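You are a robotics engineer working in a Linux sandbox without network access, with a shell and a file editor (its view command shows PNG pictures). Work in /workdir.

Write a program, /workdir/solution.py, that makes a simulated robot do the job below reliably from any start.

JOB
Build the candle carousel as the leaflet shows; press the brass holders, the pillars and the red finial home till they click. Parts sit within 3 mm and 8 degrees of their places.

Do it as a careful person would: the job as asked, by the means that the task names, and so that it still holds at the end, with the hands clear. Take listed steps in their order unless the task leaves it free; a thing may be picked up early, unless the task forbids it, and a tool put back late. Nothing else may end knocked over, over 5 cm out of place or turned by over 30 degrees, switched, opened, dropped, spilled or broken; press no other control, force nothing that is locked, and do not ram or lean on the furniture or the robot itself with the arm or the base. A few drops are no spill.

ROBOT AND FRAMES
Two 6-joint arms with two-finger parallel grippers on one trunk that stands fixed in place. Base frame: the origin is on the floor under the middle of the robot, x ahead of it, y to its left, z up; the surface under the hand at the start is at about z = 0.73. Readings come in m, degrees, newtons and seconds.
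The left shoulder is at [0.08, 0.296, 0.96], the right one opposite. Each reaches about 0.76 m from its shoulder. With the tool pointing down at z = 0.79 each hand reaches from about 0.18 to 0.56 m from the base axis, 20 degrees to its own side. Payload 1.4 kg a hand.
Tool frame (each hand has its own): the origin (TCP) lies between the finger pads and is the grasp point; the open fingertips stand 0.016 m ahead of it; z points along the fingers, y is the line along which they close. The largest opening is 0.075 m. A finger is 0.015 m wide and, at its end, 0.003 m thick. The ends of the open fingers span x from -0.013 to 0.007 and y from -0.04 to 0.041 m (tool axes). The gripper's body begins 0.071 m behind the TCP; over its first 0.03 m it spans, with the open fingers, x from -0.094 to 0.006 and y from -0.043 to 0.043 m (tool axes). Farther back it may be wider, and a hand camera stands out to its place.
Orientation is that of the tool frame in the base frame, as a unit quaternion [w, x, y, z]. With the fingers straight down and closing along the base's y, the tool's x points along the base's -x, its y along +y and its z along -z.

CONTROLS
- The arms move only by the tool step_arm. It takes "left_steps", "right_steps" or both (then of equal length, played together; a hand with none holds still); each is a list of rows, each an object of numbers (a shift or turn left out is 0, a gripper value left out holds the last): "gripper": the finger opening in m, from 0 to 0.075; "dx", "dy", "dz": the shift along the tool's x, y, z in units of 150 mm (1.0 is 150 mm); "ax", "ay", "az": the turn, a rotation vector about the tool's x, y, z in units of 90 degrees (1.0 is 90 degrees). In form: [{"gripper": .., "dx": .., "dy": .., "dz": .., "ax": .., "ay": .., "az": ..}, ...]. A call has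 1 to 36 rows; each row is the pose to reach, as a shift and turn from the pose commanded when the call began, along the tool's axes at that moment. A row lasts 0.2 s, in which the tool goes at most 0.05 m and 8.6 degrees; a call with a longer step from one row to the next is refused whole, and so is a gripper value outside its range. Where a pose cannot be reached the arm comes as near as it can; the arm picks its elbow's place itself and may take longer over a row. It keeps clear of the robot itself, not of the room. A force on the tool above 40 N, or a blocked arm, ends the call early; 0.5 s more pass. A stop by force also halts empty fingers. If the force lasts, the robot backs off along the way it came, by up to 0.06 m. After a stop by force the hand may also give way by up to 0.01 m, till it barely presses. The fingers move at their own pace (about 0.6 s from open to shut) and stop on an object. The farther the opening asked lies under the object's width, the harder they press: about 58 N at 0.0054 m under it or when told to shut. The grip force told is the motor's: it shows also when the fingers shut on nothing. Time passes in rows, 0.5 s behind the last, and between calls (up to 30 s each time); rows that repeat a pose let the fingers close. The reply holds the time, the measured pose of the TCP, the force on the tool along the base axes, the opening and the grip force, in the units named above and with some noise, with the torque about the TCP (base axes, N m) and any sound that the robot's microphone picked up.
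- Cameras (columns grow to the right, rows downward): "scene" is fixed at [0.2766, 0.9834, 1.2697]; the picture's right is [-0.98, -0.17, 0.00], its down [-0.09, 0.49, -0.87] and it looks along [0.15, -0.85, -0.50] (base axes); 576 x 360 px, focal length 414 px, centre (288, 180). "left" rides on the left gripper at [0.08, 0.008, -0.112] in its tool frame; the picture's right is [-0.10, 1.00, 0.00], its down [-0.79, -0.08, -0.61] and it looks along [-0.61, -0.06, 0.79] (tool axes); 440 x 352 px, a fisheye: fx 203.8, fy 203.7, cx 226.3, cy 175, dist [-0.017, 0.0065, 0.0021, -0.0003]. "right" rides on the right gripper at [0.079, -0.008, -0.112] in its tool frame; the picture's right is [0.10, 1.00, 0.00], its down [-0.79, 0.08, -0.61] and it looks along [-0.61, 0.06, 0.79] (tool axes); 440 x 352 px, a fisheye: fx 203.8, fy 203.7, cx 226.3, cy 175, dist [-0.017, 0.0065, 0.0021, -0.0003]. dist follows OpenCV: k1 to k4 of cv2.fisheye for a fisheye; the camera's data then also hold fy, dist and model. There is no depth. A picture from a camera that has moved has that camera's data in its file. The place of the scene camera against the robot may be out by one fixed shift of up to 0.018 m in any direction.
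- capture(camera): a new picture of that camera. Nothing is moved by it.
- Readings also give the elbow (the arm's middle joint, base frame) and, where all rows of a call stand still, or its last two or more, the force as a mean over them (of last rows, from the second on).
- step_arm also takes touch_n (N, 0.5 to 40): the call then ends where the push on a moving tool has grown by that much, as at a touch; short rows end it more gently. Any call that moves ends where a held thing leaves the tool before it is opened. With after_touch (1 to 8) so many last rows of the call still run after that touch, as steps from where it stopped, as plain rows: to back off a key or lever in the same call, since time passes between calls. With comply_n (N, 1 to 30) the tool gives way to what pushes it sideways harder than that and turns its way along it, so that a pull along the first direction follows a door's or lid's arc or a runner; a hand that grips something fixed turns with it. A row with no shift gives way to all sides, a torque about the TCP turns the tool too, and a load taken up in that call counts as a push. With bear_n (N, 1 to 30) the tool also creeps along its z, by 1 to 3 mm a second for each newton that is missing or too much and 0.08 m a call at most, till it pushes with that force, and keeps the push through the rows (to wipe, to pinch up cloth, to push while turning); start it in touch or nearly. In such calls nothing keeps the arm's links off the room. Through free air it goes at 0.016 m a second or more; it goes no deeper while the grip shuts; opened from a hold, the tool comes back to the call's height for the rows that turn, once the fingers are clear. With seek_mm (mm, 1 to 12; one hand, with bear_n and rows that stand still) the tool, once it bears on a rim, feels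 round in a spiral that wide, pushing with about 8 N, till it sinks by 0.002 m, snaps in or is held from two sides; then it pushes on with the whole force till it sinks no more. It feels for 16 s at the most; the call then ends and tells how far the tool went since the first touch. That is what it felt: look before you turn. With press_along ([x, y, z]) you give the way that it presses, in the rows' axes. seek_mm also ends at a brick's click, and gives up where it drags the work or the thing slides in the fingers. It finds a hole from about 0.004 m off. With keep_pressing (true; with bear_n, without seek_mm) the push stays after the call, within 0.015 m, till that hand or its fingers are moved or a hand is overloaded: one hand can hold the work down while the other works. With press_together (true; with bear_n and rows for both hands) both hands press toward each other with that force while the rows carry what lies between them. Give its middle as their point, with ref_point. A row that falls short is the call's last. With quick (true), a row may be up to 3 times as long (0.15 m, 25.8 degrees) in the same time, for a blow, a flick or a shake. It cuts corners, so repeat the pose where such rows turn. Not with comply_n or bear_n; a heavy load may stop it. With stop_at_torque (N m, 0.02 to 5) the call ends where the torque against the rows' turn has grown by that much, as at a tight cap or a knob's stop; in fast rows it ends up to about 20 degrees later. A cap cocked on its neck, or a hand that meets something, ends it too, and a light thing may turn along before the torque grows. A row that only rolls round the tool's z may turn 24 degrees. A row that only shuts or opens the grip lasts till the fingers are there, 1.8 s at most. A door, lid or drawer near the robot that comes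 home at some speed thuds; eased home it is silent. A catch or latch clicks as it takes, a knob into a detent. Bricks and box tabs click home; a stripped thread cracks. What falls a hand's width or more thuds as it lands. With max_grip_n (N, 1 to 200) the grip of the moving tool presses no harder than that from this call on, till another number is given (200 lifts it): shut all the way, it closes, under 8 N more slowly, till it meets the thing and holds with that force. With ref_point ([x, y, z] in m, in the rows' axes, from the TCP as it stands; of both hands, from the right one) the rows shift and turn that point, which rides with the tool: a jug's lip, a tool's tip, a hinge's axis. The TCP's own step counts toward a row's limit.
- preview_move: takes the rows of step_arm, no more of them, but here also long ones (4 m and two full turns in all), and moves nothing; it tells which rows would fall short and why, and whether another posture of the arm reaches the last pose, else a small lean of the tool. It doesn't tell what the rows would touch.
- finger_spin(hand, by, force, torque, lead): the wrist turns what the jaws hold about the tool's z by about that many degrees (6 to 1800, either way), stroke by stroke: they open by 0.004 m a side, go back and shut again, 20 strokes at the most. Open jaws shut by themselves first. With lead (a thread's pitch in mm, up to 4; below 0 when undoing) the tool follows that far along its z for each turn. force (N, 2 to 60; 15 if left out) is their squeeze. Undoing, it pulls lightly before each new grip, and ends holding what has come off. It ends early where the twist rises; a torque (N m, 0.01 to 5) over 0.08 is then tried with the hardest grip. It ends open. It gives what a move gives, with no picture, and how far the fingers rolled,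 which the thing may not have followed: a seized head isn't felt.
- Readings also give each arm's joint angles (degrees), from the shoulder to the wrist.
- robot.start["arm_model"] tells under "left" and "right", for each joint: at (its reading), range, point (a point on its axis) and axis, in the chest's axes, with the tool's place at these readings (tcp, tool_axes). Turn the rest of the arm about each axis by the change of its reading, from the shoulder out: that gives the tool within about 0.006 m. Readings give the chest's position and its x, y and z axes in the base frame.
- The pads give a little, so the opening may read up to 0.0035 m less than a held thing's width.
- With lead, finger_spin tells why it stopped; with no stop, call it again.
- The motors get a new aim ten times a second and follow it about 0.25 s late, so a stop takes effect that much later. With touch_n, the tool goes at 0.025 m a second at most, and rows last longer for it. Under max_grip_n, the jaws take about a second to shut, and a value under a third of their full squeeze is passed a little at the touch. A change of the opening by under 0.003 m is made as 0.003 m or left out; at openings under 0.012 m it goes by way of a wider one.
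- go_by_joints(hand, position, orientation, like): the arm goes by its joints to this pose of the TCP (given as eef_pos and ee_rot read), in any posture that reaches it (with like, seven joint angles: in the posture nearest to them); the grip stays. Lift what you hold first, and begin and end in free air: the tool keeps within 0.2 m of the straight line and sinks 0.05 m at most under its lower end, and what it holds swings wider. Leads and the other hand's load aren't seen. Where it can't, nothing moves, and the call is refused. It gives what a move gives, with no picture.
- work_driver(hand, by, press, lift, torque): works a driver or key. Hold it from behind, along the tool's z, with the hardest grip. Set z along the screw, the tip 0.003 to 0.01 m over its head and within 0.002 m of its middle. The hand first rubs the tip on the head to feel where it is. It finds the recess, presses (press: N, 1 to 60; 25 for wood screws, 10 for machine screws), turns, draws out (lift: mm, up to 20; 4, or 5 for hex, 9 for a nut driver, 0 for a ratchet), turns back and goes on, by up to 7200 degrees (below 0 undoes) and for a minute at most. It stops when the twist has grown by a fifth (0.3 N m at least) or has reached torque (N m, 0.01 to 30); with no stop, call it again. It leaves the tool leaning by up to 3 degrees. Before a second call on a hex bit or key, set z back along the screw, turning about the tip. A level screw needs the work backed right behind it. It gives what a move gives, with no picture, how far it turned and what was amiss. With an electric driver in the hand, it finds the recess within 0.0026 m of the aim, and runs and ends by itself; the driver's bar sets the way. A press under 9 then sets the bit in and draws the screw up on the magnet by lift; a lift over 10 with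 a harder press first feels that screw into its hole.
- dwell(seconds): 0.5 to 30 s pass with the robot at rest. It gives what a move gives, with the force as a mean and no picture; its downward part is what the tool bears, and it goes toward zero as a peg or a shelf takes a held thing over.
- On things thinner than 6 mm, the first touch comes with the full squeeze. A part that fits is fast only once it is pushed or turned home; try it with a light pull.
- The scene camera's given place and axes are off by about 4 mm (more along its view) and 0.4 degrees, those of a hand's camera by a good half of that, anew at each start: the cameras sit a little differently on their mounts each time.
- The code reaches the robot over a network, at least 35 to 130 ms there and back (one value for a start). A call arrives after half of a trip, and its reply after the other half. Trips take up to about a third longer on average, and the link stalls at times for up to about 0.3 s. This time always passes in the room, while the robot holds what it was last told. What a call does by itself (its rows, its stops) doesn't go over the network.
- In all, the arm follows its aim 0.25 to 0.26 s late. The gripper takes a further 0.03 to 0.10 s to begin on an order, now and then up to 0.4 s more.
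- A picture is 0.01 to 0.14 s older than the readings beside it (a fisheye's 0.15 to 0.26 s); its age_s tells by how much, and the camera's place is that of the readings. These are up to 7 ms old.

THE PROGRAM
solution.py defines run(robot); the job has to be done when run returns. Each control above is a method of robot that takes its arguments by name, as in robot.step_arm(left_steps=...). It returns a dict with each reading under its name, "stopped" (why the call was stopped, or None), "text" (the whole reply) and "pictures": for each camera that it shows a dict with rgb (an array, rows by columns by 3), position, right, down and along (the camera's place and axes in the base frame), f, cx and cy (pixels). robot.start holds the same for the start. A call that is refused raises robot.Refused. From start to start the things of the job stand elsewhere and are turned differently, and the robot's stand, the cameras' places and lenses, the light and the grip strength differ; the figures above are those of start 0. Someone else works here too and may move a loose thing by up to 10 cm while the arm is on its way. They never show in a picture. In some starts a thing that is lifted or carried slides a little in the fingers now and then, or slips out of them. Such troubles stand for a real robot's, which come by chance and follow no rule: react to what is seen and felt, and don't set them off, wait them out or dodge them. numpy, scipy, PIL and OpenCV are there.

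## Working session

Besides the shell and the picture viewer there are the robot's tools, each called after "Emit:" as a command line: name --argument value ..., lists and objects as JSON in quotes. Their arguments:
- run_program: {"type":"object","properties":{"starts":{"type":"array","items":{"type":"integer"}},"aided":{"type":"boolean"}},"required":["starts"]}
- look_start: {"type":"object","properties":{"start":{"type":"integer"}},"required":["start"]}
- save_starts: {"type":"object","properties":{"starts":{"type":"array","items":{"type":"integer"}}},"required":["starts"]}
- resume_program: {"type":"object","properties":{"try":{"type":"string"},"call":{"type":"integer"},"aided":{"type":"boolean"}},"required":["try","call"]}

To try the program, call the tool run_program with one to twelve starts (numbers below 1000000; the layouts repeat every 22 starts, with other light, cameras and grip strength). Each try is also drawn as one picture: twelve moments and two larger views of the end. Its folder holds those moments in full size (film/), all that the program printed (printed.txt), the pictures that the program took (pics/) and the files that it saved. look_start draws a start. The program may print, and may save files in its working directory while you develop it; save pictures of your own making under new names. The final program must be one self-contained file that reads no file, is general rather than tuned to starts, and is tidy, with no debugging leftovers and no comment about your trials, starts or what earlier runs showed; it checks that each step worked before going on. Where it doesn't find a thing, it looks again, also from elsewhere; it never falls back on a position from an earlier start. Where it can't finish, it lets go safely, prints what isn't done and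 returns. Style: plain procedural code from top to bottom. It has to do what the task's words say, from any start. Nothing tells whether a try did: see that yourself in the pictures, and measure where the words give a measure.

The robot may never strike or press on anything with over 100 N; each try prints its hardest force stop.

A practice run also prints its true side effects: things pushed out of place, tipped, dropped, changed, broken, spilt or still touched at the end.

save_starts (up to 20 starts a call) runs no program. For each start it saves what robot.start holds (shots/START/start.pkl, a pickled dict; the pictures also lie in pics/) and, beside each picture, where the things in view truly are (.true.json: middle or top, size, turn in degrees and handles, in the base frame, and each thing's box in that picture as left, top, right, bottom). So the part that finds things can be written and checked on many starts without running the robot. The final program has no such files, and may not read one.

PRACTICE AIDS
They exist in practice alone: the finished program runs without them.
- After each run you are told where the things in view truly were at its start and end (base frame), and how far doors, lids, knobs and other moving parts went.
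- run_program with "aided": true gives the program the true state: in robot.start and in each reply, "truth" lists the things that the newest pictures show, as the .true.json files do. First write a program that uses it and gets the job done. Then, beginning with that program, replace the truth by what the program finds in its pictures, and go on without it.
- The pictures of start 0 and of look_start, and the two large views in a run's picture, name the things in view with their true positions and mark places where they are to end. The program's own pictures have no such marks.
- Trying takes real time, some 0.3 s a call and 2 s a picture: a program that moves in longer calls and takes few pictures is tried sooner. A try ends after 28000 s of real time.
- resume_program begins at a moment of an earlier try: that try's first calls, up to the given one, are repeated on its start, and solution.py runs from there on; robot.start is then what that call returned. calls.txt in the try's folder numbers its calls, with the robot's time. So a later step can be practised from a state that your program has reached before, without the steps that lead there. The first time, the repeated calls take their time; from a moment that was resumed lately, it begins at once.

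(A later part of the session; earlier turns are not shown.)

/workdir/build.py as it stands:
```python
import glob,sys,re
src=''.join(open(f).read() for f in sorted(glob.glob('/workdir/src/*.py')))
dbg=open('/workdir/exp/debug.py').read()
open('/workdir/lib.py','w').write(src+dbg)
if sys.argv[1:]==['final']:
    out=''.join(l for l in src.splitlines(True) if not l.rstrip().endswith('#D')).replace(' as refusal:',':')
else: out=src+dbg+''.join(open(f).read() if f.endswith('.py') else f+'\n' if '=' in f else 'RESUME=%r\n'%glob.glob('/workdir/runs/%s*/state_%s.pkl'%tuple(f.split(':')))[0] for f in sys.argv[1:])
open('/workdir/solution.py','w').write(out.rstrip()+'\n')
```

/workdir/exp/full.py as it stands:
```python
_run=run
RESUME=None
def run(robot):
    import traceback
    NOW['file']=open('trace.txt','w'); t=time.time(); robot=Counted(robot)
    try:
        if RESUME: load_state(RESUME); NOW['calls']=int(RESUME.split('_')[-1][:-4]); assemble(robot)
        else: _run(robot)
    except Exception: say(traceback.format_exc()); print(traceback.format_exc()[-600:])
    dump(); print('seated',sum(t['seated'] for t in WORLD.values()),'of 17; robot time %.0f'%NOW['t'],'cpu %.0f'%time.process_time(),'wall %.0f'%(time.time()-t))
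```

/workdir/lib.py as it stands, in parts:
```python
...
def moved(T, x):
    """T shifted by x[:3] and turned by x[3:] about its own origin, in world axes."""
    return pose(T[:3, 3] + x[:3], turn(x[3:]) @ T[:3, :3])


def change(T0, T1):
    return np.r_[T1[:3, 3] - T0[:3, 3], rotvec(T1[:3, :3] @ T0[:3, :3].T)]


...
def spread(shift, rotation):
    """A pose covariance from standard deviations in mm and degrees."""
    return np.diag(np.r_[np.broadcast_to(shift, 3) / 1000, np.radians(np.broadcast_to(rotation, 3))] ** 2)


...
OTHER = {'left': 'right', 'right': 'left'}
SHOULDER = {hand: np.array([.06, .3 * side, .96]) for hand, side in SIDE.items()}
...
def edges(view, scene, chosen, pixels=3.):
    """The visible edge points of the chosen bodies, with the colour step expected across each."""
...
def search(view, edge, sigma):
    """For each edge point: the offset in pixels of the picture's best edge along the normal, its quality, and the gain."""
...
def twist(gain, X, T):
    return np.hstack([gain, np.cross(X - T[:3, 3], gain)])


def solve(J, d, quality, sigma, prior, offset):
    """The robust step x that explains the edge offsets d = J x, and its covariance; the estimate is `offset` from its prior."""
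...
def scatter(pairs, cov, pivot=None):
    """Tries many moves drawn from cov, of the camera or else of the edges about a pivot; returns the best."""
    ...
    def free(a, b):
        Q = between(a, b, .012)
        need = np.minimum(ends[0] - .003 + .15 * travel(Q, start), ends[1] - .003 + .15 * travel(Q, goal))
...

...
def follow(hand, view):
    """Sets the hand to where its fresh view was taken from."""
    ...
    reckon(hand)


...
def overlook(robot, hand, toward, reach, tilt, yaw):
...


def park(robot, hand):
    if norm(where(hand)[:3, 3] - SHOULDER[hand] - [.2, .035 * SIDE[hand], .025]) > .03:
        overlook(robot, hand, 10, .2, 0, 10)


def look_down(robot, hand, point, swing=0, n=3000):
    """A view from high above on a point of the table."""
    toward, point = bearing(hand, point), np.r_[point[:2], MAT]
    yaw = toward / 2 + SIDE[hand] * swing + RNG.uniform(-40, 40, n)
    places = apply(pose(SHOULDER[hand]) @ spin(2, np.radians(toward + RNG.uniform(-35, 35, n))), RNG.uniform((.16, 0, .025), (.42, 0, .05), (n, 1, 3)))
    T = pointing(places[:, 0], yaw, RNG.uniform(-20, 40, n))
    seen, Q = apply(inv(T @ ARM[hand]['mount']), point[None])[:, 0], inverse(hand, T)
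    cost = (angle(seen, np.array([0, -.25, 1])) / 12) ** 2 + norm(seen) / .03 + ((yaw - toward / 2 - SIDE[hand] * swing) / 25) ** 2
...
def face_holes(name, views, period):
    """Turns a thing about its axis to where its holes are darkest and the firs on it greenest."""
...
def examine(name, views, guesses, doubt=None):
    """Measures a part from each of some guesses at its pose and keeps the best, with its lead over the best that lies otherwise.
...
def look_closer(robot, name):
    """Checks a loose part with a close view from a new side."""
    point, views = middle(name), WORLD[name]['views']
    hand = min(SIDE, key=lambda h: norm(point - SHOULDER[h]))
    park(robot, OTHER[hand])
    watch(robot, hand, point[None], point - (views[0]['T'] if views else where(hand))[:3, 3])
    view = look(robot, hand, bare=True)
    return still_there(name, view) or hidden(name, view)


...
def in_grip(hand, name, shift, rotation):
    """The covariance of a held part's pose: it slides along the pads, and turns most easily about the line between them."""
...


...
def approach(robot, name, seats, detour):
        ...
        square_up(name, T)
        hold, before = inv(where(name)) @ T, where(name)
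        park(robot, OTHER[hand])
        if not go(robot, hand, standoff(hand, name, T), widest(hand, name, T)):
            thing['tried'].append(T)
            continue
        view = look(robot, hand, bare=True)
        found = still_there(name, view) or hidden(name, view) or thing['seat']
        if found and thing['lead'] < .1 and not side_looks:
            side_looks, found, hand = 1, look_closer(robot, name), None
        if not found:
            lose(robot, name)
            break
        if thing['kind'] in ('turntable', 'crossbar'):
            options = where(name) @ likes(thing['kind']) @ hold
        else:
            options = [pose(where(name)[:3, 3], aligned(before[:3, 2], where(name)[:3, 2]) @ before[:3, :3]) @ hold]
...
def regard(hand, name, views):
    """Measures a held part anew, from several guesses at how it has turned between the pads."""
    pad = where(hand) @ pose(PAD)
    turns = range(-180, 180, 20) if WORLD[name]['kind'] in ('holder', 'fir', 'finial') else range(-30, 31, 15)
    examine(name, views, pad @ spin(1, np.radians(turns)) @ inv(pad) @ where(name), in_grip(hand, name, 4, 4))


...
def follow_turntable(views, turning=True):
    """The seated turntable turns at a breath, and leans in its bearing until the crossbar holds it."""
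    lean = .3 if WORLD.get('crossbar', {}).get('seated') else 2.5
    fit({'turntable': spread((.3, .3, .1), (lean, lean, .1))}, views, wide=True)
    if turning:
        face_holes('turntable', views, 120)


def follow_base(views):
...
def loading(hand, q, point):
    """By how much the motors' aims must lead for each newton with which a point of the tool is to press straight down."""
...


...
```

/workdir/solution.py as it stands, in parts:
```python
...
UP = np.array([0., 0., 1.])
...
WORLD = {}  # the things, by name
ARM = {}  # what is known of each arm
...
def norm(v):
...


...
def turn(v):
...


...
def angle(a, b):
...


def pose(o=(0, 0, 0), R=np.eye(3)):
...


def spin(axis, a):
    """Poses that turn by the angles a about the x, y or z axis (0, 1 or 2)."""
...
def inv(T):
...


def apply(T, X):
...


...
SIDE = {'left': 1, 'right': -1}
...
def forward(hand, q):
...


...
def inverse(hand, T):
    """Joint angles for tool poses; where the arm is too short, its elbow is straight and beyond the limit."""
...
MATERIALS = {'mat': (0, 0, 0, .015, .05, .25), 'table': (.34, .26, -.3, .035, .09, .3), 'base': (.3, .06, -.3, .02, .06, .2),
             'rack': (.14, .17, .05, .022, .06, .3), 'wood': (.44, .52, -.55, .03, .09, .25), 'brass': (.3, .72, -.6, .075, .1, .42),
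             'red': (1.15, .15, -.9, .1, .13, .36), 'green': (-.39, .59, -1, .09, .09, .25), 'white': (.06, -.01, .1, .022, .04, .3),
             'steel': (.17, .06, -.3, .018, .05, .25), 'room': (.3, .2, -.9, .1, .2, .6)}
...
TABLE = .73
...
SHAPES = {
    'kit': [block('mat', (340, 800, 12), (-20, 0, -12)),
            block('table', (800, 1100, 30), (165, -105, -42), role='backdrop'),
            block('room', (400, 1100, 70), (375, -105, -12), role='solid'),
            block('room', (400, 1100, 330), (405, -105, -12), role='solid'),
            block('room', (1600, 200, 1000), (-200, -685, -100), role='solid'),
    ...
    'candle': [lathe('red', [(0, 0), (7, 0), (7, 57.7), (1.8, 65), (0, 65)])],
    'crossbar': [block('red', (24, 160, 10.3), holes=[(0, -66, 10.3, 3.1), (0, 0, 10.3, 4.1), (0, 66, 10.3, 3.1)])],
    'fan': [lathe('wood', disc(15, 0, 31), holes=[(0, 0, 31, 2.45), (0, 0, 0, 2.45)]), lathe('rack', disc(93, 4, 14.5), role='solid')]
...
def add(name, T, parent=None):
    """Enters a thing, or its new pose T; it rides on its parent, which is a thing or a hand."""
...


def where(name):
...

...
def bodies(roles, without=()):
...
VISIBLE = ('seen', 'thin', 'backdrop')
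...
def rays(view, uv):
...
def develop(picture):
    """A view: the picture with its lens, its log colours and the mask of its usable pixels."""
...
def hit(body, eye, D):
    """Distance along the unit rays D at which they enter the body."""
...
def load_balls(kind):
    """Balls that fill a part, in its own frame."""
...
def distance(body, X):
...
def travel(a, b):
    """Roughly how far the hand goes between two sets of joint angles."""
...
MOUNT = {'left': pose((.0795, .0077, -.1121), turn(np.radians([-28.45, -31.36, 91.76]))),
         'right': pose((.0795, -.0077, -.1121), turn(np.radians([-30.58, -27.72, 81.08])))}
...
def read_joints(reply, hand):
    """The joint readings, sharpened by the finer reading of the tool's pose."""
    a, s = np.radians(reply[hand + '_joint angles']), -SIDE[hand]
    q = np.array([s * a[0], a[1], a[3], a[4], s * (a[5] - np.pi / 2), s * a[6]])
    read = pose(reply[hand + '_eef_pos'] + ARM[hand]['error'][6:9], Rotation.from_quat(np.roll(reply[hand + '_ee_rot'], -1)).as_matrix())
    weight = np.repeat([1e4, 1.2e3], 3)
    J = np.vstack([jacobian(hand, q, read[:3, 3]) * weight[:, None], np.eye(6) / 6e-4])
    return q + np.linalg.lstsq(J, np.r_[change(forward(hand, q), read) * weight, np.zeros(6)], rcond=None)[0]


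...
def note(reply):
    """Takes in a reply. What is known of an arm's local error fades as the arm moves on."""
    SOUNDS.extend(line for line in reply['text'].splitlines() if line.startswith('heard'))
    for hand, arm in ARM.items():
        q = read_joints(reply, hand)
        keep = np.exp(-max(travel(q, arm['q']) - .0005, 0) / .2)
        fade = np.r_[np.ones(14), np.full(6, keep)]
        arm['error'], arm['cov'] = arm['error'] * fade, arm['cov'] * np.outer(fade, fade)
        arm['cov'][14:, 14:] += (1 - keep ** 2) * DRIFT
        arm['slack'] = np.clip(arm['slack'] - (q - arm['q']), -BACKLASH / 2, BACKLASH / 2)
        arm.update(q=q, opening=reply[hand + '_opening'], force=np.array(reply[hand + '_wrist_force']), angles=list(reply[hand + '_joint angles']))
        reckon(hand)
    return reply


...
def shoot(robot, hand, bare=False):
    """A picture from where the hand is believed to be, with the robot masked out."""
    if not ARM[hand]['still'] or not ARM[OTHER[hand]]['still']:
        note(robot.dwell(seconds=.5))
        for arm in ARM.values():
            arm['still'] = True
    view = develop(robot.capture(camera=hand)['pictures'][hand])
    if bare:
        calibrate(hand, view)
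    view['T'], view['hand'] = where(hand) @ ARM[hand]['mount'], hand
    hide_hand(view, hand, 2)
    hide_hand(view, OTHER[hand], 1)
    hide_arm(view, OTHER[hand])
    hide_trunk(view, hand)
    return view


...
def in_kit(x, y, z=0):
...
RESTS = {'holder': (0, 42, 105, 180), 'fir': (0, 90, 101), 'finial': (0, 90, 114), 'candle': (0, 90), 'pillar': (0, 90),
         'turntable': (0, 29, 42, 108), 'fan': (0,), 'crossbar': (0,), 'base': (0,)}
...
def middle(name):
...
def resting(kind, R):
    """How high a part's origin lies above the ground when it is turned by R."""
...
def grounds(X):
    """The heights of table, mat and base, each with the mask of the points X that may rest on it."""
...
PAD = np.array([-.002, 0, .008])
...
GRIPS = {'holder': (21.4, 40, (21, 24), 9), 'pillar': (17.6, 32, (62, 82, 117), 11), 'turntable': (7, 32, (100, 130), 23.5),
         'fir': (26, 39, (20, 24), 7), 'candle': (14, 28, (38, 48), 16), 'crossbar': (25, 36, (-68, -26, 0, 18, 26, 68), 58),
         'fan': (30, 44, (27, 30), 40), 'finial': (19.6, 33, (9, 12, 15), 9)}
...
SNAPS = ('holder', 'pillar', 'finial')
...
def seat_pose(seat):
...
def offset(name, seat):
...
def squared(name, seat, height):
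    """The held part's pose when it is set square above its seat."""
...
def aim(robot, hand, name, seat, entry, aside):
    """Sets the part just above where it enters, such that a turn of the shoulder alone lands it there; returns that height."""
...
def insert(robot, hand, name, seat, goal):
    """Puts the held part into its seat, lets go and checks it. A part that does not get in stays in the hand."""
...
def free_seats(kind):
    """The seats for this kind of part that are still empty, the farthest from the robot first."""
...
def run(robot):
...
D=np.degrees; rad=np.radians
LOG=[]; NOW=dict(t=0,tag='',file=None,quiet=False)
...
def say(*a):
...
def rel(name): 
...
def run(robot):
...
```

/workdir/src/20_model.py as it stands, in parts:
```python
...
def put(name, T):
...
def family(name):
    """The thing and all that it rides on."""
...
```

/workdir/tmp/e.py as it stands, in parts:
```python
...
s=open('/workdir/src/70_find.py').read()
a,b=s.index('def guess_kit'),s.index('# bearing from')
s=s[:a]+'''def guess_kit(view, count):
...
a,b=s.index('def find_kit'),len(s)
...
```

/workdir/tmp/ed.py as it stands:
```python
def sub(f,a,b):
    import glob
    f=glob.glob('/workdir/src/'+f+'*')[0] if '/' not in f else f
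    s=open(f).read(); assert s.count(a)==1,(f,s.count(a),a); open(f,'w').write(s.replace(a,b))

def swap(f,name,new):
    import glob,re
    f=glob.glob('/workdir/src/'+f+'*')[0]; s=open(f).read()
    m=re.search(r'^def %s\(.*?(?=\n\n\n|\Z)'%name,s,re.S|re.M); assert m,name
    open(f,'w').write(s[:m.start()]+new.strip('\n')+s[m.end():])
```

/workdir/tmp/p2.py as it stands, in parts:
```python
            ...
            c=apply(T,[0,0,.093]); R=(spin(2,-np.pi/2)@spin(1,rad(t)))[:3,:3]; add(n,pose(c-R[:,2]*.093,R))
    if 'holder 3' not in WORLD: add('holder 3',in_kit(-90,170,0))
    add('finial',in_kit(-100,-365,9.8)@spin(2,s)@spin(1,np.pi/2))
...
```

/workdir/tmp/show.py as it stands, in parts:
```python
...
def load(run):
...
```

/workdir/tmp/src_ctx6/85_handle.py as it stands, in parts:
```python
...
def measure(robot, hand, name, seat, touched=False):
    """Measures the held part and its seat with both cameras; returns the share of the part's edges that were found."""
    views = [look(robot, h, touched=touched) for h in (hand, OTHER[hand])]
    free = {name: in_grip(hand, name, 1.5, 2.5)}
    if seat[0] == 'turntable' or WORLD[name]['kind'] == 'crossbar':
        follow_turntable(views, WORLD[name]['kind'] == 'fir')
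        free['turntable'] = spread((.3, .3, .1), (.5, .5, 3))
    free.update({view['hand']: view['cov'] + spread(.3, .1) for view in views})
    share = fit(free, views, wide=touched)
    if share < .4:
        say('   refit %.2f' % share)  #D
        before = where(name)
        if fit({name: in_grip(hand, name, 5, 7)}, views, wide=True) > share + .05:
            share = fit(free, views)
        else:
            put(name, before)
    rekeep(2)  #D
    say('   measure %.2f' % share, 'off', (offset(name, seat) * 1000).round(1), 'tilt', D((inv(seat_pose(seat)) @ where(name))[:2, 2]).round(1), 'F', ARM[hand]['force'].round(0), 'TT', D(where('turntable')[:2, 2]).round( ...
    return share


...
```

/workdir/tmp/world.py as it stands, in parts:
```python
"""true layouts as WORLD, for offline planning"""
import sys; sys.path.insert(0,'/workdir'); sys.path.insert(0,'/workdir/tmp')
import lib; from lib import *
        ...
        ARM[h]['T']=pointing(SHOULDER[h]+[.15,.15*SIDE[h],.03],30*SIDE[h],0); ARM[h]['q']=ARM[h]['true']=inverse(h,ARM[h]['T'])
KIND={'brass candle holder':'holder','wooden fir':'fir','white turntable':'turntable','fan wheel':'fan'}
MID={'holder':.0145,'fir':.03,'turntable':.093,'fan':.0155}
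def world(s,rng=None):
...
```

```bash
cd /workdir && cat > tmp/sim.py <<'EOF'
"""sim.py START [slip chance] [kinds]: offline stand-in (rendered pictures, crude contact) to exercise the logic of solution.py"""
import sys,os,pickle,importlib.util,time; sys.path.insert(0,'/workdir/tmp')
os.environ['OMP_NUM_THREADS']=os.environ['OPENBLAS_NUM_THREADS']='1'
from world import *; import lib as W
N=int(sys.argv[1]); SLIP=float(sys.argv[2]) if len(sys.argv)>2 else 0; rng=np.random.default_rng(N)
d=f'/workdir/tmp/sim/sim_start{N}'; os.system(f'rm -rf {d}; mkdir -p {d}'); os.chdir(d)
spec=importlib.util.spec_from_file_location('S','/workdir/solution.py'); S=importlib.util.module_from_spec(spec); spec.loader.exec_module(S); S.calibrate=lambda *a:None
S.checkpoint=lambda tag:None; S.flush=lambda i:S.LOG.__setitem__(i,None)
if len(sys.argv)>3:
    b=S.build; S.build=lambda robot,kind: b(robot,kind) if kind in sys.argv[3] else True
world(N%22,rng); TRUE=WORLD
def rest(n,xy,t,h):
    k=TRUE[n]['kind']; R=spin(2,h)@spin(1,rad(t)); m=R[:3,:3]@SHAPES[k][0]['middle']
    z=[z for z,ok in grounds(np.r_[xy,0][None]) if ok[0]] or [TABLE]
    add(n,pose(np.r_[xy-m[:2],z[-1]+resting(k,R[:3,:3])])@R)
def clear(n,gap=.004):
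    b=load_balls(TRUE[n]['kind']); X=apply(where(n),b[:,:3])
    return min((distance(x,X)-b[:,3]).min() for x in bodies(('seen','solid'),[n]) if x['colour']!='mat')>gap
def scatter_part(n,xy,r):
    for i in range(300):
        p=xy+rng.normal(0,r+i*.0005,2); k=apply(inv(where('kit')),np.r_[p,0])
        rest(n,p,rng.choice([t for t in RESTS[TRUE[n]['kind']] if t not in(180,108)][int(TRUE[n]['kind'] in('pillar','candle','turntable')):]),rng.uniform(0,6.3))
        if clear(n) and -.2<k[0]<.1 and abs(k[1])<.38: return
for n in list(TRUE):
    if TRUE[n]['kind'] in('holder','fir','turntable'):
        t=angle(where(n)[:3,2],UP)
        if t>20:
            xy=middle(n)[:2]; t=min(RESTS[TRUE[n]['kind']],key=lambda r:abs(r-t))
            if n=='turntable': xy=apply(where(n),[0,0,.093])[:2]+[0,.063*np.sin(rad(t))]; rest(n,xy,t,-np.pi/2); continue
            rest(n,xy,t,rng.uniform(0,6.3))
for n,xy in(('holder 3',(-120,190)),('finial',(-120,-340))):
    if n not in TRUE: add(n,np.eye(4)); scatter_part(n,in_kit(*xy)[:2,3],.04)
class R:
    class Refused(Exception): pass
    def __init__(s):
        s.start=pickle.load(open(f'/workdir/shots/{N%22}/start.pkl','rb')); s.t=0; s.q={}; s.aim={}; s.open={h:.075 for h in SIDE}; s.held={h:None for h in SIDE}; s.home=set()
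        for h in SIDE: s.q[h]=s.aim[h]=read_joints(s.start,h)
        s.off={h:rng.normal(0,.012,6) for h in SIDE}; s.start=dict(s.start,**s.reply()); s.pic=s.start['pictures']
        y,x=np.mgrid[:230,:440]; s.uv=np.column_stack([x.ravel(),y.ravel()])
    def T(s,h,q=None): return forward(h,(s.q[h] if q is None else q)+s.off[h])
    def reply(s,text='',stopped=None):
        r=dict(time=s.t,text=text,stopped=stopped)
        for h in SIDE:
            q=D(s.q[h]); g=-SIDE[h]; T=forward(h,s.q[h]); ARM[h]['T']=s.T(h)
            r.update({h+'_joint angles':[g*q[0],q[1],0,q[2],q[3],g*q[4]+90,g*q[5]],h+'_eef_pos':T[:3,3],h+'_ee_rot':np.roll(Rotation.from_matrix(T[:3,:3]).as_quat(),1),h+'_opening':s.open[h],h+'_wrist_force':[0,0,0]})
        return r
    def capture(s,camera):
        v=develop(s.pic[camera]); v['T']=s.T(camera)@MOUNT[camera]; eye=v['T'][:3,3]; Dd=rays(v,s.uv); sc=bodies(VISIBLE); best=np.full(len(Dd),np.inf); col=np.tile(MATERIALS['room'][:3],(len(Dd),1))
        for b in sc:
            t=hit(b,eye,Dd); i=np.nonzero(t<best)[0]; best[i]=t[i]; col[i]=MATERIALS[b['colour']][:3]
            Y=apply(inv(b['T']),eye+Dd[i]*t[i,None])
            for x,y,z,r in b['holes']: col[i[(np.hypot(Y[:,0]-x,Y[:,1]-y)<r)&(abs(Y[:,2]-z)<1e-4)],2]-=.9
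        g=col[:,2]+np.log(170)-(col[:,0]-col[:,1])/3; im=np.zeros((352,440,3),np.float32)
        im[:230]=(np.exp(np.column_stack([g+col[:,0],g,g-col[:,1]]))-10).reshape(230,440,3)
        return dict(pictures={camera:dict(s.pic[camera],rgb=np.clip(cv2.GaussianBlur(im,(0,0),.6)+rng.normal(0,1.5,im.shape),0,255).astype(np.uint8))})
    def dwell(s,seconds): s.t+=seconds; return s.reply()
    def preview_move(s,**kw): return s.reply()
    def go_by_joints(s,hand,position,orientation,like): s.aim[hand]=s.q[hand]; return s.reply()
    def seats(s,k): return [x for x in free_seats(k) if x[0]=='base' or TRUE['turntable']['seated']]
    def step_arm(s,quick=False,max_grip_n=None,**kw):
        (h,rows_),=kw.items(); h=h[:-6]; T0=forward(h,s.aim[h]); text=''; lag=rad([.35,1.4,1,1.2,.7,.5]); s.t+=.5
        for w in rows_:
            s.t+=.2; s.aim[h]=inverse(h,T0@pose(np.array([w['dx'],w['dy'],w['dz']])*.15,turn(np.array([w['ax'],w['ay'],w['az']])*np.pi/2)))
            q=np.clip(s.q[h],s.aim[h]-lag,s.aim[h]+lag); n=s.held[h]
            if n and not TRUE[n]['seated']:
                k=TRUE[n]['kind']; P0=s.T(h)@TRUE[n]['T']; P=s.T(h,q)@TRUE[n]['T']; entry=GRIPS[k][3]/1000
                for seat in s.seats(k):
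                    o=seat_pose(seat)[:3,3]; a,b=P0[:3,3]-o,P[:3,3]-o
                    if norm(a[:2])<.012 and b[2]<entry and -.003<a[2]<entry+.03 and P0[2,2]>.95:
                        inside=a[2]<entry-.001 or norm(a[:2]+(b-a)[:2]*(a[2]-entry)/(a[2]-b[2]+1e-9))<.0017
                        if k in SNAPS and inside and b[2]<-.1 and n not in s.home: s.home.add(n); text+='heard: snap\n'
                        z=max(b[2],.003*(k in SNAPS and n not in s.home)) if inside else entry
                        P=pose(o+[0,0,z] if inside else np.r_[P0[:2,3],o[2]+z],P0[:3,:3]); q=inverse(h,P@inv(TRUE[n]['T']))-s.off[h]; break
                else:
                    if P[2,3]>.79 and rng.random()<SLIP*travel(q,s.q[h]):
                        s.held[h]=None; scatter_part(n,P[:2,3],.03); s.aim[h]=s.q[h]; S.say('SIM dropped',n,rel(n)); return s.reply('the held thing left the tool','the held thing left the tool')
            s.q[h]=q; ARM[h]['T']=s.T(h)
            if 'gripper' in w:
                if w['gripper']>0:
                    s.open[h]=w['gripper']
                    if n:
                        s.held[h]=None; P=where(n); k=TRUE[n]['kind']; seat=TRUE[n]['seat'] or min(s.seats(k),key=lambda x:norm(offset(n,x)),default=None)
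                        if seat and norm(offset(n,seat)[:2])<.012 and offset(n,seat)[2]<.06:
                            add(n,squared(n,seat,0 if k not in SNAPS else offset(n,seat)[2]),seat[0])
                            if k not in SNAPS or n in s.home: TRUE[n].update(seat=seat,seated=True)
                        else: rest(n,middle(n)[:2],min(RESTS[k],key=lambda r:abs(r-angle(P[:3,2],UP))),np.arctan2(P[1,2],P[0,2])) if k not in('fan','crossbar','turntable') else add(n,P)
                elif not n:
                    s.open[h]=0
                    for m,t in TRUE.items():
                        if t['kind'] in GRIPS:
                            b=load_balls(t['kind']); X=apply(inv(s.T(h))@where(m),b[:,:3])-PAD
                            if (norm(X*[1,.5,1])<.013).any(): s.held[h]=m; s.open[h]=GRIPS[t['kind']][0]/1000-.001; add(m,where(m),h); break
        return s.reply(text)
S.run(R()); print(N,'truly seated',sum(t['seated'] for t in TRUE.values()))
EOF
mkdir -p tmp/sim; (timeout 560 python tmp/sim.py 6 > tmp/sim/6.txt 2>&1 &) ; timeout 560 python tmp/sim.py 4 .3 2>&1 | tail -n 12; cat tmp/sim/6.txt | tail; tail -n 5 tmp/sim/sim_start*/trace.txt | cut -c1-150
```

```text
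Not done: the holder step and those after it.
seated 2 of 17; robot time 1814 cpu 156 wall 157
4 truly seated 2
==> tmp/sim/sim_start4/trace.txt <==
1784/241    pushed 15 N reads [-0.   0.1  2.8] F [0 0 0]
1787/241    pushed 21 N reads [-0.   0.1  2.8] F [0 0 0]
1791/241    pushed 27 N reads [-0.   0.1  2.8] F [0 0 0]
1796/243   SEATED? holder 3 click False share 0.64 off [-0.  -0.1  2.6] tilt [-0.2  0.2]
1802/245   SEATED? holder 3 click False share 0.66 off [ 0.1 -0.   2.8] tilt [-0.  0.]

==> tmp/sim/sim_start6/trace.txt <==
1725/247   plan fir 1 [-189.  -96.    0.] t0 h60 cost 0.4 left lean -7/0 at [ 0.  0. 27.]
1730/248    examine fir 1 4 lead 1.07 t0:0.62+0.89 t0:0.62+0.89
1734/249   at fir 1 share 0.62 cover 0.93 [-0.   0.   0.1  0.1 -0.2  0. ] miss [-1.95 -0.06 -2.54]
1742/250   held fir 1 opening 25.0 share 0.58 moved [-0.2  0.5 -0.2 -0.  -0.3 -0.1] lean -8/-0 at [-1. -0. 27.]
1742/250   carry fir 1 cost 0.4 to seat
```

```bash
cd /workdir && grep -v -e measure -e pushed -e aimed tmp/sim/sim_start4/trace.txt | cut -c1-150 | head -70; sleep 120; cat tmp/sim/6.txt; grep -e SEATED -e LOST -e 'no ' -e Trace tmp/sim/sim_start6/trace.txt | cut -c1-150
```

```text
   4/0   kit left [0.42 0.17] fit 0.69
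   7/0   kit right [0.42 0.18] fit 0.66
  35/4    examine fan 3 lead 1.07 t0:0.64+0.87
  35/4    examine turntable 3 lead 0.70 t29:0.65+0.86 t29:0.65+0.86 t1:0.15+0.46
  35/4    examine fir 0 3 lead 1.24 t101:0.87+0.74 t92:0.74+0.67
  35/4    examine fir 1 3 lead 1.06 t0:0.64+0.83
  35/4    examine fir 2 3 lead 1.04 t0:0.64+0.81
  35/4    examine holder 0 3 lead 0.22 t42:0.70+0.86 t180:0.52+0.79 t106:0.54+0.73 t106:0.52+0.72
  35/4    examine holder 1 3 lead 0.08 t0:0.67+0.83 t42:0.61+0.79 t105:0.59+0.75 t42:0.53+0.78
  35/4    examine holder 2 3 lead 0.10 t0:0.65+0.81 t42:0.59+0.73 t42:0.58+0.72 t105:0.54+0.71
  35/4    examine holder 3 3 lead 0.15 t106:0.76+0.72 t105:0.66+0.61 t42:0.64+0.60 t42:0.49+0.52
  35/4    examine finial 3 lead 0.20 t114:0.84+0.77 t91:0.83+0.71 t0:0.70+0.65 t115:0.48+0.60
  35/4 HOLDER holder 2 [ 61. -61.  12.] cost 0.2
  35/4   plan holder 2 [-176.  373.   -0.] t0 h27 cost 0.2 left lean 0/0 at [-0.  0. 27.]
  44/5    examine holder 2 4 lead 0.21 t0:0.64+0.92 t0:0.64+0.91 t180:0.47+0.85 t42:0.44+0.83
  48/6   at holder 2 share 0.63 cover 0.92 [-0.1 -0.   0.1 -0.1 -0.1 -0. ] miss [-0.87  0.48 -2.55]
  57/7    examine holder 2 1 lead 0.02 t15:0.61+0.89 t23:0.61+0.89 t7:0.61+0.88 t90:0.60+0.88
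  57/7   held holder 2 opening 20.4 share 0.29 moved [ -2.   -3.6  -4.2   4.8 -13.8  -1.5] lean -14/5 at [ 3.  1. 19.]
  57/7   carry holder 2 cost 2.1 to rest
  70/8   laid holder 2 [-46. 338.   5.] t42 h157
  70/9    examine holder 2 1 lead 0.14 t106:0.73+0.85 t41:0.58+0.88 t107:0.49+0.83 t106:0.40+0.79
  70/9 HOLDER holder 1 [ 61. -61.  12.] cost 0.2
  70/9   plan holder 1 [-57. 203.  -0.] t0 h169 cost 0.2 left lean 0/0 at [ 0. -0. 27.]
  75/10    examine holder 1 4 lead 0.14 t0:0.65+0.91 t0:0.65+0.91 t41:0.54+0.87 t105:0.53+0.84
  79/11   at holder 1 share 0.63 cover 0.92 [-0.   0.   0.  -0.1 -0.1 -0. ] miss [-0.66 -0.6  -2.44]
  87/12   held holder 1 opening 20.4 share 0.59 moved [ 0.1 -0.3 -0.1  0.4 -0.2  0.2] lean -1/1 at [-3.  0. 23.]
  87/12   carry holder 1 cost 0.5 to seat
  87/12 SIM dropped holder 3 [ 49. 134.  18.] t105 h-173
  90/12    !! left the held thing left the tool ['the held thing left the tool'] F [0 0 0]
  92/12   put away holder 1 False
  92/12 LOST holder 1 [-11. 154.  72.] t0 h168
  98/14    examine holder 1 2 lead 0.12 t105:0.75+0.66 t104:0.65+0.60 t42:0.61+0.56 t42:0.63+0.51
  98/14 HOLDER holder 0 [ 61. -61.  12.] cost 0.3
  98/14   plan holder 0 [-209.  219.    2.] t42 h-45 cost 0.3 left lean 7/-0 at [-0. -0. 27.]
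 103/15    examine holder 0 4 lead 0.23 t42:0.68+0.99 t42:0.67+0.99 t180:0.49+0.92 t0:0.40+0.88
 107/16   at holder 0 share 0.65 cover 0.94 [ 0.  -0.1  0.1 -0.3 -0.3  0. ] miss [-0.09  0.22 -1.89]
 116/17   held holder 0 opening 20.4 share 0.64 moved [-0.4  2.   0.1 -2.7 -0.9  0. ] lean 5/-3 at [-1. -1. 25.]
 116/17   carry holder 0 cost 0.4 to seat
 168/25   SEATED? holder 0 click False share 0.63 off [0.2 0.1 2.9] tilt [-0.  -0.2]
 175/27   SEATED? holder 0 click False share 0.66 off [0.3 0.5 2.8] tilt [0.1 0.6]
 175/27 HOLDER holder 0 [ 61. -61.  12.] cost 0.3
 175/27   plan holder 0 [ 61. -61.  14.] t1 h77 cost 0.3 left lean -0/-0 at [-0. -0. 27.]
 183/28    examine holder 0 1 lead 1.05 t1:0.61+0.89
 187/29   at holder 0 share 0.62 cover 0.91 [ 0.   0.1  0.1  0.4 -0.1  0. ] miss [ 0.96 -0.5  -2.68]
 191/30   held holder 0 opening 20.4 share 0.64 moved [ 0.3 -0.7 -0.4  1.1  0.2  0.1] lean -0/1 at [-0.  0. 27.]
 218/32    !! left None ['heard: snap'] F [0 0 0]
 223/34   SEATED? holder 0 click True share 0.62 off [ 0.  -0.2 -0. ] tilt [-0.2 -0.1]
 223/34 HOLDER holder 3 [61. 61. 12.] cost 2.1
 223/34   plan holder 3 [-73. 439.   6.] t106 h-165 cost 2.1 left lean -63/0 at [-3. -0. 22.]
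 233/35    examine holder 3 4 lead 0.26 t105:0.71+0.90 t105:0.71+0.90 t106:0.51+0.79 t105:0.45+0.77
 238/36   at holder 3 share 0.62 cover 0.94 [-0.4  0.4 -0.  -0.2  0.2  0.3] miss [ 0.24 -1.57 -1.82]
 246/37   held holder 3 opening 20.4 share 0.57 moved [ 0.2  0.  -0.  -0.1  0.5  0.4] lean -62/-0 at [ 3. -0. 22.]
 246/37   carry holder 3 cost 1.9 to rest
 246/37 SIM dropped holder 2 [-39. 171.  18.] t105 h-178
 252/37    !! left the held thing left the tool ['the held thing left the tool'] F [0 0 0]
 253/37   put away holder 3 False
 253/37 LOST holder 3 [-23. 235.  66.] t63 h161
 259/39    examine holder 3 2 lead 0.33 t105:0.85+0.56 t43:0.62+0.37 t106:0.54+0.43 t43:0.42+0.32
 259/39 HOLDER holder 2 [61. 61. 12.] cost 2.6
 259/39   plan holder 2 [-66. 347.  17.] t106 h-17 cost 2.6 left lean 91/0 at [-3. -0. 24.]
 265/40    examine holder 2 2 lead 0.14 t42:0.61+0.96 t106:0.53+0.85 t104:0.49+0.84 t107:0.41+0.84
 265/40   plan holder 2 [-43. 340.   2.] t42 h166 cost 0.2 left lean 0/0 at [ 0.  0. 27.]
 273/41    examine holder 2 3 lead 0.14 t42:0.62+0.94 t42:0.62+0.94 t106:0.52+0.85 t107:0.49+0.84
 278/42   at holder 2 share 0.64 cover 0.91 [-0.   0.1 -0.   0.  -0.1  0. ] miss [-0.21 -2.52 -1.11]
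 287/43   held holder 2 opening 20.4 share 0.64 moved [ 0.  -1.9 -0.4  2.8 -0.6 -0.2] lean -1/3 at [-1. -1. 27.]
 287/43   carry holder 2 cost 0.2 to seat
 340/51   SEATED? holder 2 click False share 0.66 off [-0.5 -0.1  2.5] tilt [-0.3 -0.3]
 350/53   SEATED? holder 2 click False share 0.66 off [-0.2  0.1  2.8] tilt [-0.2  0.1]
 350/53 HOLDER holder 2 [61. 61. 12.] cost 0.2
 350/53   plan holder 2 [61. 61. 14.] t0 h165 cost 0.2 left lean 0/0 at [-0. -0. 27.]
seated 17 of 17; robot time 2472 cpu 234 wall 234
6 truly seated 17
 105/15   SEATED? holder 2 click False share 0.66 off [-0.1 -0.1  3.1] tilt [-0.3 -0.1]
 112/17   SEATED? holder 2 click False share 0.68 off [-0.1  0.1  3.1] tilt [0. 0.]
 164/24   SEATED? holder 2 click True share 0.67 off [ 0.1  0.1 -0.2] tilt [-0.1 -0.1]
 235/35   SEATED? holder 3 click True share 0.72 off [-0.1  0.2  0.1] tilt [-0.2 -0.2]
 316/46   SEATED? holder 1 click False share 0.64 off [-0.2 -0.1  2.9] tilt [-0.3 -0.2]
 327/48   SEATED? holder 1 click False share 0.67 off [0. 0. 3.] tilt [-0.1 -0.3]
 386/55   SEATED? holder 1 click False share 0.63 off [0.  0.2 3.1] tilt [-0.  -0.2]
 395/57   SEATED? holder 1 click False share 0.66 off [0.1 0.3 2.8] tilt [ 0.1 -0.1]
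 452/64   SEATED? holder 1 click False share 0.62 off [-0.1 -0.   3. ] tilt [-0.4 -0.1]
 459/66   SEATED? holder 1 click False share 0.65 off [-0.1  0.   2.9] tilt [-0.1 -0. ]
 518/73   SEATED? holder 1 click False share 0.64 off [-0.1 -0.   2.6] tilt [-0.4 -0.3]
 527/75   SEATED? holder 1 click False share 0.69 off [-0.2  0.   3. ] tilt [ 0.1 -0.1]
 586/82   SEATED? holder 1 click False share 0.67 off [0.1 0.2 2.9] tilt [-0.1 -0. ]
 593/84   SEATED? holder 1 click False share 0.68 off [0.2 0.6 2.8] tilt [-0.2 -0.1]
 646/91   SEATED? holder 1 click False share 0.71 off [-0.  -0.1  3. ] tilt [-0.   0.2]
 656/93   SEATED? holder 1 click False share 0.71 off [ 0.1 -0.2  2.9] tilt [0.1 0.6]
 715/100   SEATED? holder 1 click False share 0.70 off [ 0.  -0.2  2.8] tilt [-0.3 -0. ]
 723/102   SEATED? holder 1 click False share 0.69 off [0.2 0.3 3. ] tilt [-0.2  0.1]
 767/109   SEATED? holder 1 click True share 0.73 off [-0.5 -0.   0.1] tilt [-0.3 -0.1]
 834/120   SEATED? holder 0 click False share 0.63 off [-0.2  0.3  3.1] tilt [-0.1  0.2]
 840/122   SEATED? holder 0 click False share 0.65 off [-0.1  0.3  2.8] tilt [-0.1  0.2]
 886/129   SEATED? holder 0 click False share 0.63 off [-0.2  0.2  2.7] tilt [-0.2  0.1]
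 892/131   SEATED? holder 0 click False share 0.62 off [-0.1 -0.1  2.8] tilt [-0.1  0.2]
 948/138   SEATED? holder 0 click True share 0.62 off [-0.1 -0.1  0.3] tilt [0.  0.1]
1034/149   SEATED? pillar 0 click False share 0.88 off [ 0.1 -0.4  3. ] tilt [ 0.1 -0.2]
1044/151   SEATED? pillar 0 click False share 0.88 off [0.1 0.  2.9] tilt [-0.  -0.2]
1102/158   SEATED? pillar 0 click False share 0.78 off [-0.2 -0.   2.9] tilt [0.  0.2]
1111/160   SEATED? pillar 0 click False share 0.80 off [-0.   0.1  2.9] tilt [0.  0.2]
1170/167   SEATED? pillar 0 click False share 0.79 off [ 0.2 -0.2  3.1] tilt [0.2 0. ]
1181/169   SEATED? pillar 0 click False share 0.80 off [ 1.8 -0.2  3.9] tilt [0.3 0. ]
1248/176   SEATED? pillar 0 click False share 0.85 off [0.1 0.2 2.6] tilt [-0.2 -0.1]
1257/178   SEATED? pillar 0 click False share 0.84 off [0.1 0.3 2.8] tilt [-0.1 -0.1]
1314/185   SEATED? pillar 0 click False share 0.80 off [-0.1 -0.1  3. ] tilt [0.  0.1]
1322/187   SEATED? pillar 0 click False share 0.82 off [-0.  -0.   2.8] tilt [0.  0.1]
1380/194   SEATED? pillar 0 click False share 0.88 off [0.2 0.1 2.8] tilt [ 0.1 -0.1]
1391/196   SEATED? pillar 0 click False share 0.87 off [0.4 0.  2.8] tilt [0.2 0. ]
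1391/196 no way for right [ 0.26 -0.33  0.98] leeway 8 gaps [19.95 35.27]
1391/196 no way for left [0.44 0.14 0.87] leeway 57 gaps [ 11.88 -52.8 ]
1455/203   SEATED? pillar 0 click False share 0.87 off [-0.2 -0.2  3. ] tilt [0. 0.]
1464/205   SEATED? pillar 0 click False share 0.85 off [-0.1 -0.1  3. ] tilt [0. 0.]
1522/212   SEATED? pillar 0 click False share 0.87 off [-0.3 -0.1  2.9] tilt [-0.  0.]
1529/214   SEATED? pillar 0 click False share 0.86 off [0.  0.1 2.9] tilt [-0.1  0.1]
1575/221   SEATED? pillar 0 click True share 0.88 off [-0.3  0.2  0.1] tilt [-0.1  0.1]
1643/232   SEATED? pillar 1 click True share 0.86 off [ 0.3 -0.  -0.2] tilt [0.1 0. ]
1694/245   SEATED? turntable click False share 0.79 off [-0.1 -0.1 -0.1] tilt [0.1 0. ]
1772/258   SEATED? fir 1 click False share 0.63 off [ 0.  -0.2 -0.1] tilt [0.  0.1]
1912/273   SEATED? fir 0 click False share 0.69 off [-0.7 -0.5  0. ] tilt [-0.1 -0.1]
2030/286   SEATED? fir 2 click False share 0.71 off [-3.3  1.2 -0. ] tilt [-0.8  0.9]
2083/297   SEATED? candle 0 click False share 0.92 off [-0.  -0.  -0.1] tilt [ 0.2 -0. ]
2147/308   SEATED? candle 2 click False share 0.92 off [ 0.  -0.1 -0.2] tilt [0. 0.]
2209/319   SEATED? candle 1 click False share 0.92 off [ 0.2  0.1 -0. ] tilt [0.2 0.1]
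2265/330   SEATED? candle 3 click False share 0.92 off [-0.  -0.2 -0.1] tilt [-0.1  0.1]
2324/345   SEATED? crossbar click False share 0.86 off [ 0.  -0.1  0.2] tilt [-0.1  0. ]
2387/358   SEATED? fan click False share 0.73 off [-0.1 -0.  -0. ] tilt [0.1 0.1]
2466/369   SEATED? finial click True share 0.89 off [-0.2 -0.2 -0.1] tilt [0.5 0.2]
```

```bash
cd /workdir && cat > tmp/e3.py <<'EOF'
import sys; sys.path.insert(0,'/workdir/tmp')
from ed import sub,swap
swap('30','fit','''
def refine(free, views, start):
    """Fits the poses of things and cameras to the edges in the views, with priors about their poses `start`."""
    cameras = {view['hand']: view for view in views if view['hand'] in free}
    prior, first = np.linalg.inv(block_diag(*free.values())), next(iter(free))
    for sigma in (2.5, 1.5, 1, 1):
        scene, now = bodies(VISIBLE), {key: cameras[key]['T'] if key in cameras else where(key) for key in free}
        chosen, rows = [i for i, b in enumerate(scene) if set(b['names']) & set(free)], []
        for view in views:
            edge = edges(view, scene, chosen, 2)
            d, quality, gain = search(view, edge, sigma)
            rides = [np.array([key in b['names'] for b in scene])[edge['body']] - 1. * (key == view['hand']) for key in free]
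            own = np.array([b['names'][0] == first for b in scene])[edge['body']] & (edge['kind'] != 1)
            rows.append((d, quality * np.where(edge['kind'] == 1, .3, 1), own, np.hstack([twist(gain, edge['X'], now[key]) * r[:, None] for key, r in zip(free, rides)])))
        d, quality, own, J = [np.concatenate(a) for a in zip(*rows)]
        offset = [change(start[key] if key in cameras else now[key] @ inv(WORLD[key]['T']) @ start[key], now[key]) for key in free]
        x, _ = solve(J, d, quality, sigma, prior, np.concatenate(offset))
        for key, step in sorted(zip(free, x.reshape(-1, 6)), key=lambda item: -len(family(item[0]))):
            if key in cameras:
                cameras[key]['T'] = moved(now[key], step)
                follow(key, cameras[key])
            else:
                put(key, moved(now[key], step))
    return np.sum((quality * (np.abs(d - J @ x) < 1))[own]) / (own.sum() + 3)


def fit(free, views, wide=False):
    """Refines the poses of things together; `free` tells the covariance of each, and may also name the hand of a fresh view.
    The first thing may be searched for more widely. Returns the share of its edges that were found."""
    start = {key: WORLD[key]['T'] for key in free if key in WORLD} | {view['hand']: view['T'] for view in views}
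    if wide:
        first, scene, results = next(iter(free)), bodies(VISIBLE), []
        T, chosen = where(first), [i for i, b in enumerate(scene) if first in b['names']]
        jump = scatter([(view, edges(view, scene, chosen, 2)) for view in views], free[first], T)
        for x, bonus in ((0 * jump, .02), (jump, 0)):
            put(first, moved(T, x))
            share = refine({first: free[first]}, views, start)
            results.append((share + bonus, share, where(first)))
        _, share, T = max(results, key=lambda result: result[0])
        put(first, T)
        if len(free) == 1:
            return share
    return refine(free, views, start)
''')
sub('85','''    if turning:
        face_holes('turntable', views, 120)
''','''    if turning:
        face_holes('turntable', views, 120)
        fit({'turntable': spread((.3, .3, .1), (lean / 3, lean / 3, 5))}, views)
''')
sub('85',"thing['lead'] < .1 and","thing['lead'] < .15 and")
sub('85',"    examine(name, views, pad @ spin(1, np.radians(turns)) @ inv(pad) @ where(name), in_grip(hand, name, 4, 4))",
"""    before = where(name)
    examine(name, views, pad @ spin(1, np.radians(turns)) @ inv(pad) @ before, in_grip(hand, name, 4, 4))
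    if WORLD[name]['lead'] < .04 and angle(before[:3, 2], where(name)[:3, 2]) > 25:
        put(name, before)""")
swap('70','park','''
def park(robot, hand):
    """Takes a hand out of the way; tells whether it is."""
    return norm(where(hand)[:3, 3] - SHOULDER[hand] - [.2, .035 * SIDE[hand], .025]) < .03 or overlook(robot, hand, 10, .2, 0, 10)


def make_room(robot, hand):
    """Parks the other hand, for which this one may have to step back first."""
    if not park(robot, OTHER[hand]) and not any(thing['parent'] == hand for thing in WORLD.values()):
        park(robot, hand)
        park(robot, OTHER[hand])
''')
import re,glob
for f in glob.glob('/workdir/src/[789]*'):
    s=open(f).read()
    if '70_' in f: continue
    open(f,'w').write(s.replace('park(robot, OTHER[hand])','make_room(robot, hand)'))
sub('/workdir/tmp/sim.py',"b[2]<-.1 and n not in s.home","(s.aim[h]-s.q[h])@(L:=loading(h,s.q[h],o))/(L@L)>12+hash((N,int(o[0]*1e4),int(o[1]*1e4)))%17 and n not in s.home")
EOF
python tmp/e3.py && python build.py exp/full.py && (timeout 570 python tmp/sim.py 9 > tmp/sim/9.txt 2>&1 &) ; timeout 570 python tmp/sim.py 4 .15 2>&1 | tail -n 12; cat tmp/sim/9.txt; for s in 4 9; do grep -e 'SEATED.*False' -e LOST -e 'no ' -e Trace -e SIM -e laid -e BASE -e 'hold ch' tmp/sim/sim_start$s/trace.txt | cut -c1-120; done
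```

```text
seated 17 of 17; robot time 1570 cpu 271 wall 272
4 truly seated 17
seated 17 of 17; robot time 1285 cpu 159 wall 160
9 truly seated 17
  71/8   laid holder 2 [-40. 353.   4.] t41 h-179
 102/13   laid holder 1 [-73. 313.   4.] t42 h-96
 208/29   laid holder 3 [-55. 183.   2.] t44 h-119
 229/33 SIM dropped holder 2 [  4. 129.   0.] t0 h0
 234/33 LOST holder 3 [-25. 143.  47.] t28 h-132
 538/85 SIM dropped pillar 1 [ -41. -126.    9.] t90 h-86
 543/85 LOST pillar 1 [  32. -211.  104.] t1 h117
 595/92 SIM dropped pillar 1 [-107.  153.    9.] t90 h-9
 597/92 LOST pillar 1 [-12.  40. 165.] t11 h-10
 767/118   SEATED? turntable click False share 0.80 off [ 0.4 -0.5 -0.1] tilt [ 0.1 -0. ]
 829/129   SEATED? fir 1 click False share 0.63 off [-0.   0.1  0. ] tilt [ 0.3 -0.4]
 936/142   SEATED? fir 2 click False share 0.63 off [ 0.1  0.1 -0.2] tilt [-0.  -0.2]
 995/144   no plan fir 0 [-104.  -82.   18.] t101 h-34
1004/145   no plan fir 0 [-104.  -82.   18.] t101 h-34
1015/146   no plan fir 0 [-104.  -82.   18.] t101 h-34
1023/147 no way for left [0.32 0.05 0.8 ] leeway 24 gaps [25.85 -1.24]
1023/147 no way for left [0.31 0.06 0.8 ] leeway 35 gaps [25.85 -1.32]
1023/147 no way for left [0.33 0.05 0.8 ] leeway 12 gaps [25.85  2.39]
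1023/147 no way for left [0.31 0.06 0.8 ] leeway 35 gaps [25.85 -1.32]
1064/151   laid fir 0 [-135.  -88.   13.] t88 h-31
1113/163   SEATED? fir 0 click False share 0.63 off [ 0.   0.1 -0. ] tilt [-0.  -0.1]
1174/174   SEATED? candle 0 click False share 0.92 off [ 0.  -0.3 -0.3] tilt [0.1 0.4]
1227/185   SEATED? candle 1 click False share 0.89 off [ 0.1  0.1 -0.1] tilt [0.2 0.1]
1281/196   SEATED? candle 2 click False share 0.92 off [ 0.1  0.  -0.4] tilt [ 0.  -0.2]
1346/209   SEATED? candle 3 click False share 0.92 off [-0.1  0.  -0.3] tilt [ 0.1 -0.3]
1401/226   SEATED? crossbar click False share 0.86 off [0.1 0.  0.2] tilt [0.1 0. ]
1462/239   SEATED? fan click False share 0.71 off [0.1 0.  0.2] tilt [-0.1  0. ]
1498/243   laid finial [-107. -107.   12.] t90 h-36
   0/0 no way for left [0.31 0.13 1.01] leeway 13 gaps [34.09 -3.31]
 213/30   laid holder 2 [-148.   58.    5.] t43 h58
 314/46   laid holder 3 [-121.  119.    3.] t42 h-53
 569/91   SEATED? turntable click False share 0.79 off [ 0.1 -0.3 -0.2] tilt [0.1 0.1]
 633/102   SEATED? fir 1 click False share 0.64 off [-0.  -0.1 -0. ] tilt [-0.   0.1]
 759/119   SEATED? fir 2 click False share 0.64 off [-0.  0. -0.] tilt [-0.1 -0.1]
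 865/132   SEATED? fir 0 click False share 0.68 off [ 0.1 -0.1  0. ] tilt [0. 0.]
 917/143   SEATED? candle 0 click False share 0.89 off [ 0.2  0.2 -0.1] tilt [-0.1 -0.2]
 974/154   SEATED? candle 1 click False share 0.90 off [ 0.1  0.4 -0.2] tilt [ 0.  -0.1]
1030/165   SEATED? candle 2 click False share 0.91 off [ 0.4 -0.   0.1] tilt [ 0.  -0.1]
1088/176   SEATED? candle 3 click False share 0.92 off [-0.1 -0.1 -0.2] tilt [0.1 0. ]
1151/191   SEATED? crossbar click False share 0.86 off [ 0.  -0.2  0.2] tilt [0.2 0.1]
1210/204   SEATED? fan click False share 0.71 off [0.  0.  0.1] tilt [ 0. -0.]
```

```bash
cd /workdir && grep -e held -e carry -e 'examine holder . 1' tmp/sim/sim_start4/trace.txt | head -14 | cut -c1-150; grep -h ' held holder' runs/026*/trace.txt | cut -c1-130 | awk '{print $7,$9}' | tr '\n' ';'
```

```text
  57/7    examine holder 2 1 lead 0.05 t15:0.63+0.89 t7:0.60+0.88 t90:0.59+0.88 t124:0.57+0.88
  57/7   held holder 2 opening 20.4 share 0.27 moved [ -2.   -3.6  -4.1   4.8 -13.9  -1.7] lean -14/5 at [ 3.  1. 19.]
  57/7   carry holder 2 cost 2.1 to rest
  71/9    examine holder 2 1 lead 0.14 t105:0.73+0.85 t41:0.58+0.88 t106:0.42+0.81 t105:0.40+0.79
  88/12    examine holder 1 1 lead 0.03 t14:0.63+0.92 t6:0.61+0.91 t125:0.60+0.91 t90:0.60+0.90
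  88/12   held holder 1 opening 20.4 share 0.40 moved [ -1.5  -3.   -4.4   3.9 -13.3   0.3] lean -14/5 at [ 1.  2. 19.]
  88/12   carry holder 1 cost 2.1 to rest
 102/14    examine holder 1 1 lead 0.13 t106:0.73+0.83 t42:0.59+0.86 t107:0.44+0.80 t105:0.41+0.78
 120/17   held holder 0 opening 20.4 share 0.59 moved [-0.1  2.5  0.1 -3.7  0.4 -0.4] lean 7/-4 at [-2. -1. 25.]
 120/17   carry holder 0 cost 0.5 to seat
 193/28   held holder 3 opening 20.4 share 0.57 moved [ 0.3 -0.2  0.   0.2  1.  -0. ] lean -61/-1 at [-3. -1. 21.]
 193/28   carry holder 3 cost 1.9 to rest
 208/30    examine holder 3 1 lead 0.26 t42:0.64+0.93 t0:0.43+0.85 t41:0.42+0.84 t41:0.41+0.84
 229/33   held holder 3 opening 20.4 share 0.63 moved [-0.3 -2.5 -0.5  3.5 -2.1  1.3] lean -3/4 at [ 3. -1. 25.]
share moved;share moved;share moved;share moved;share moved;share moved;share moved;share moved;share moved;share moved;share moved;share moved;share moved;
```

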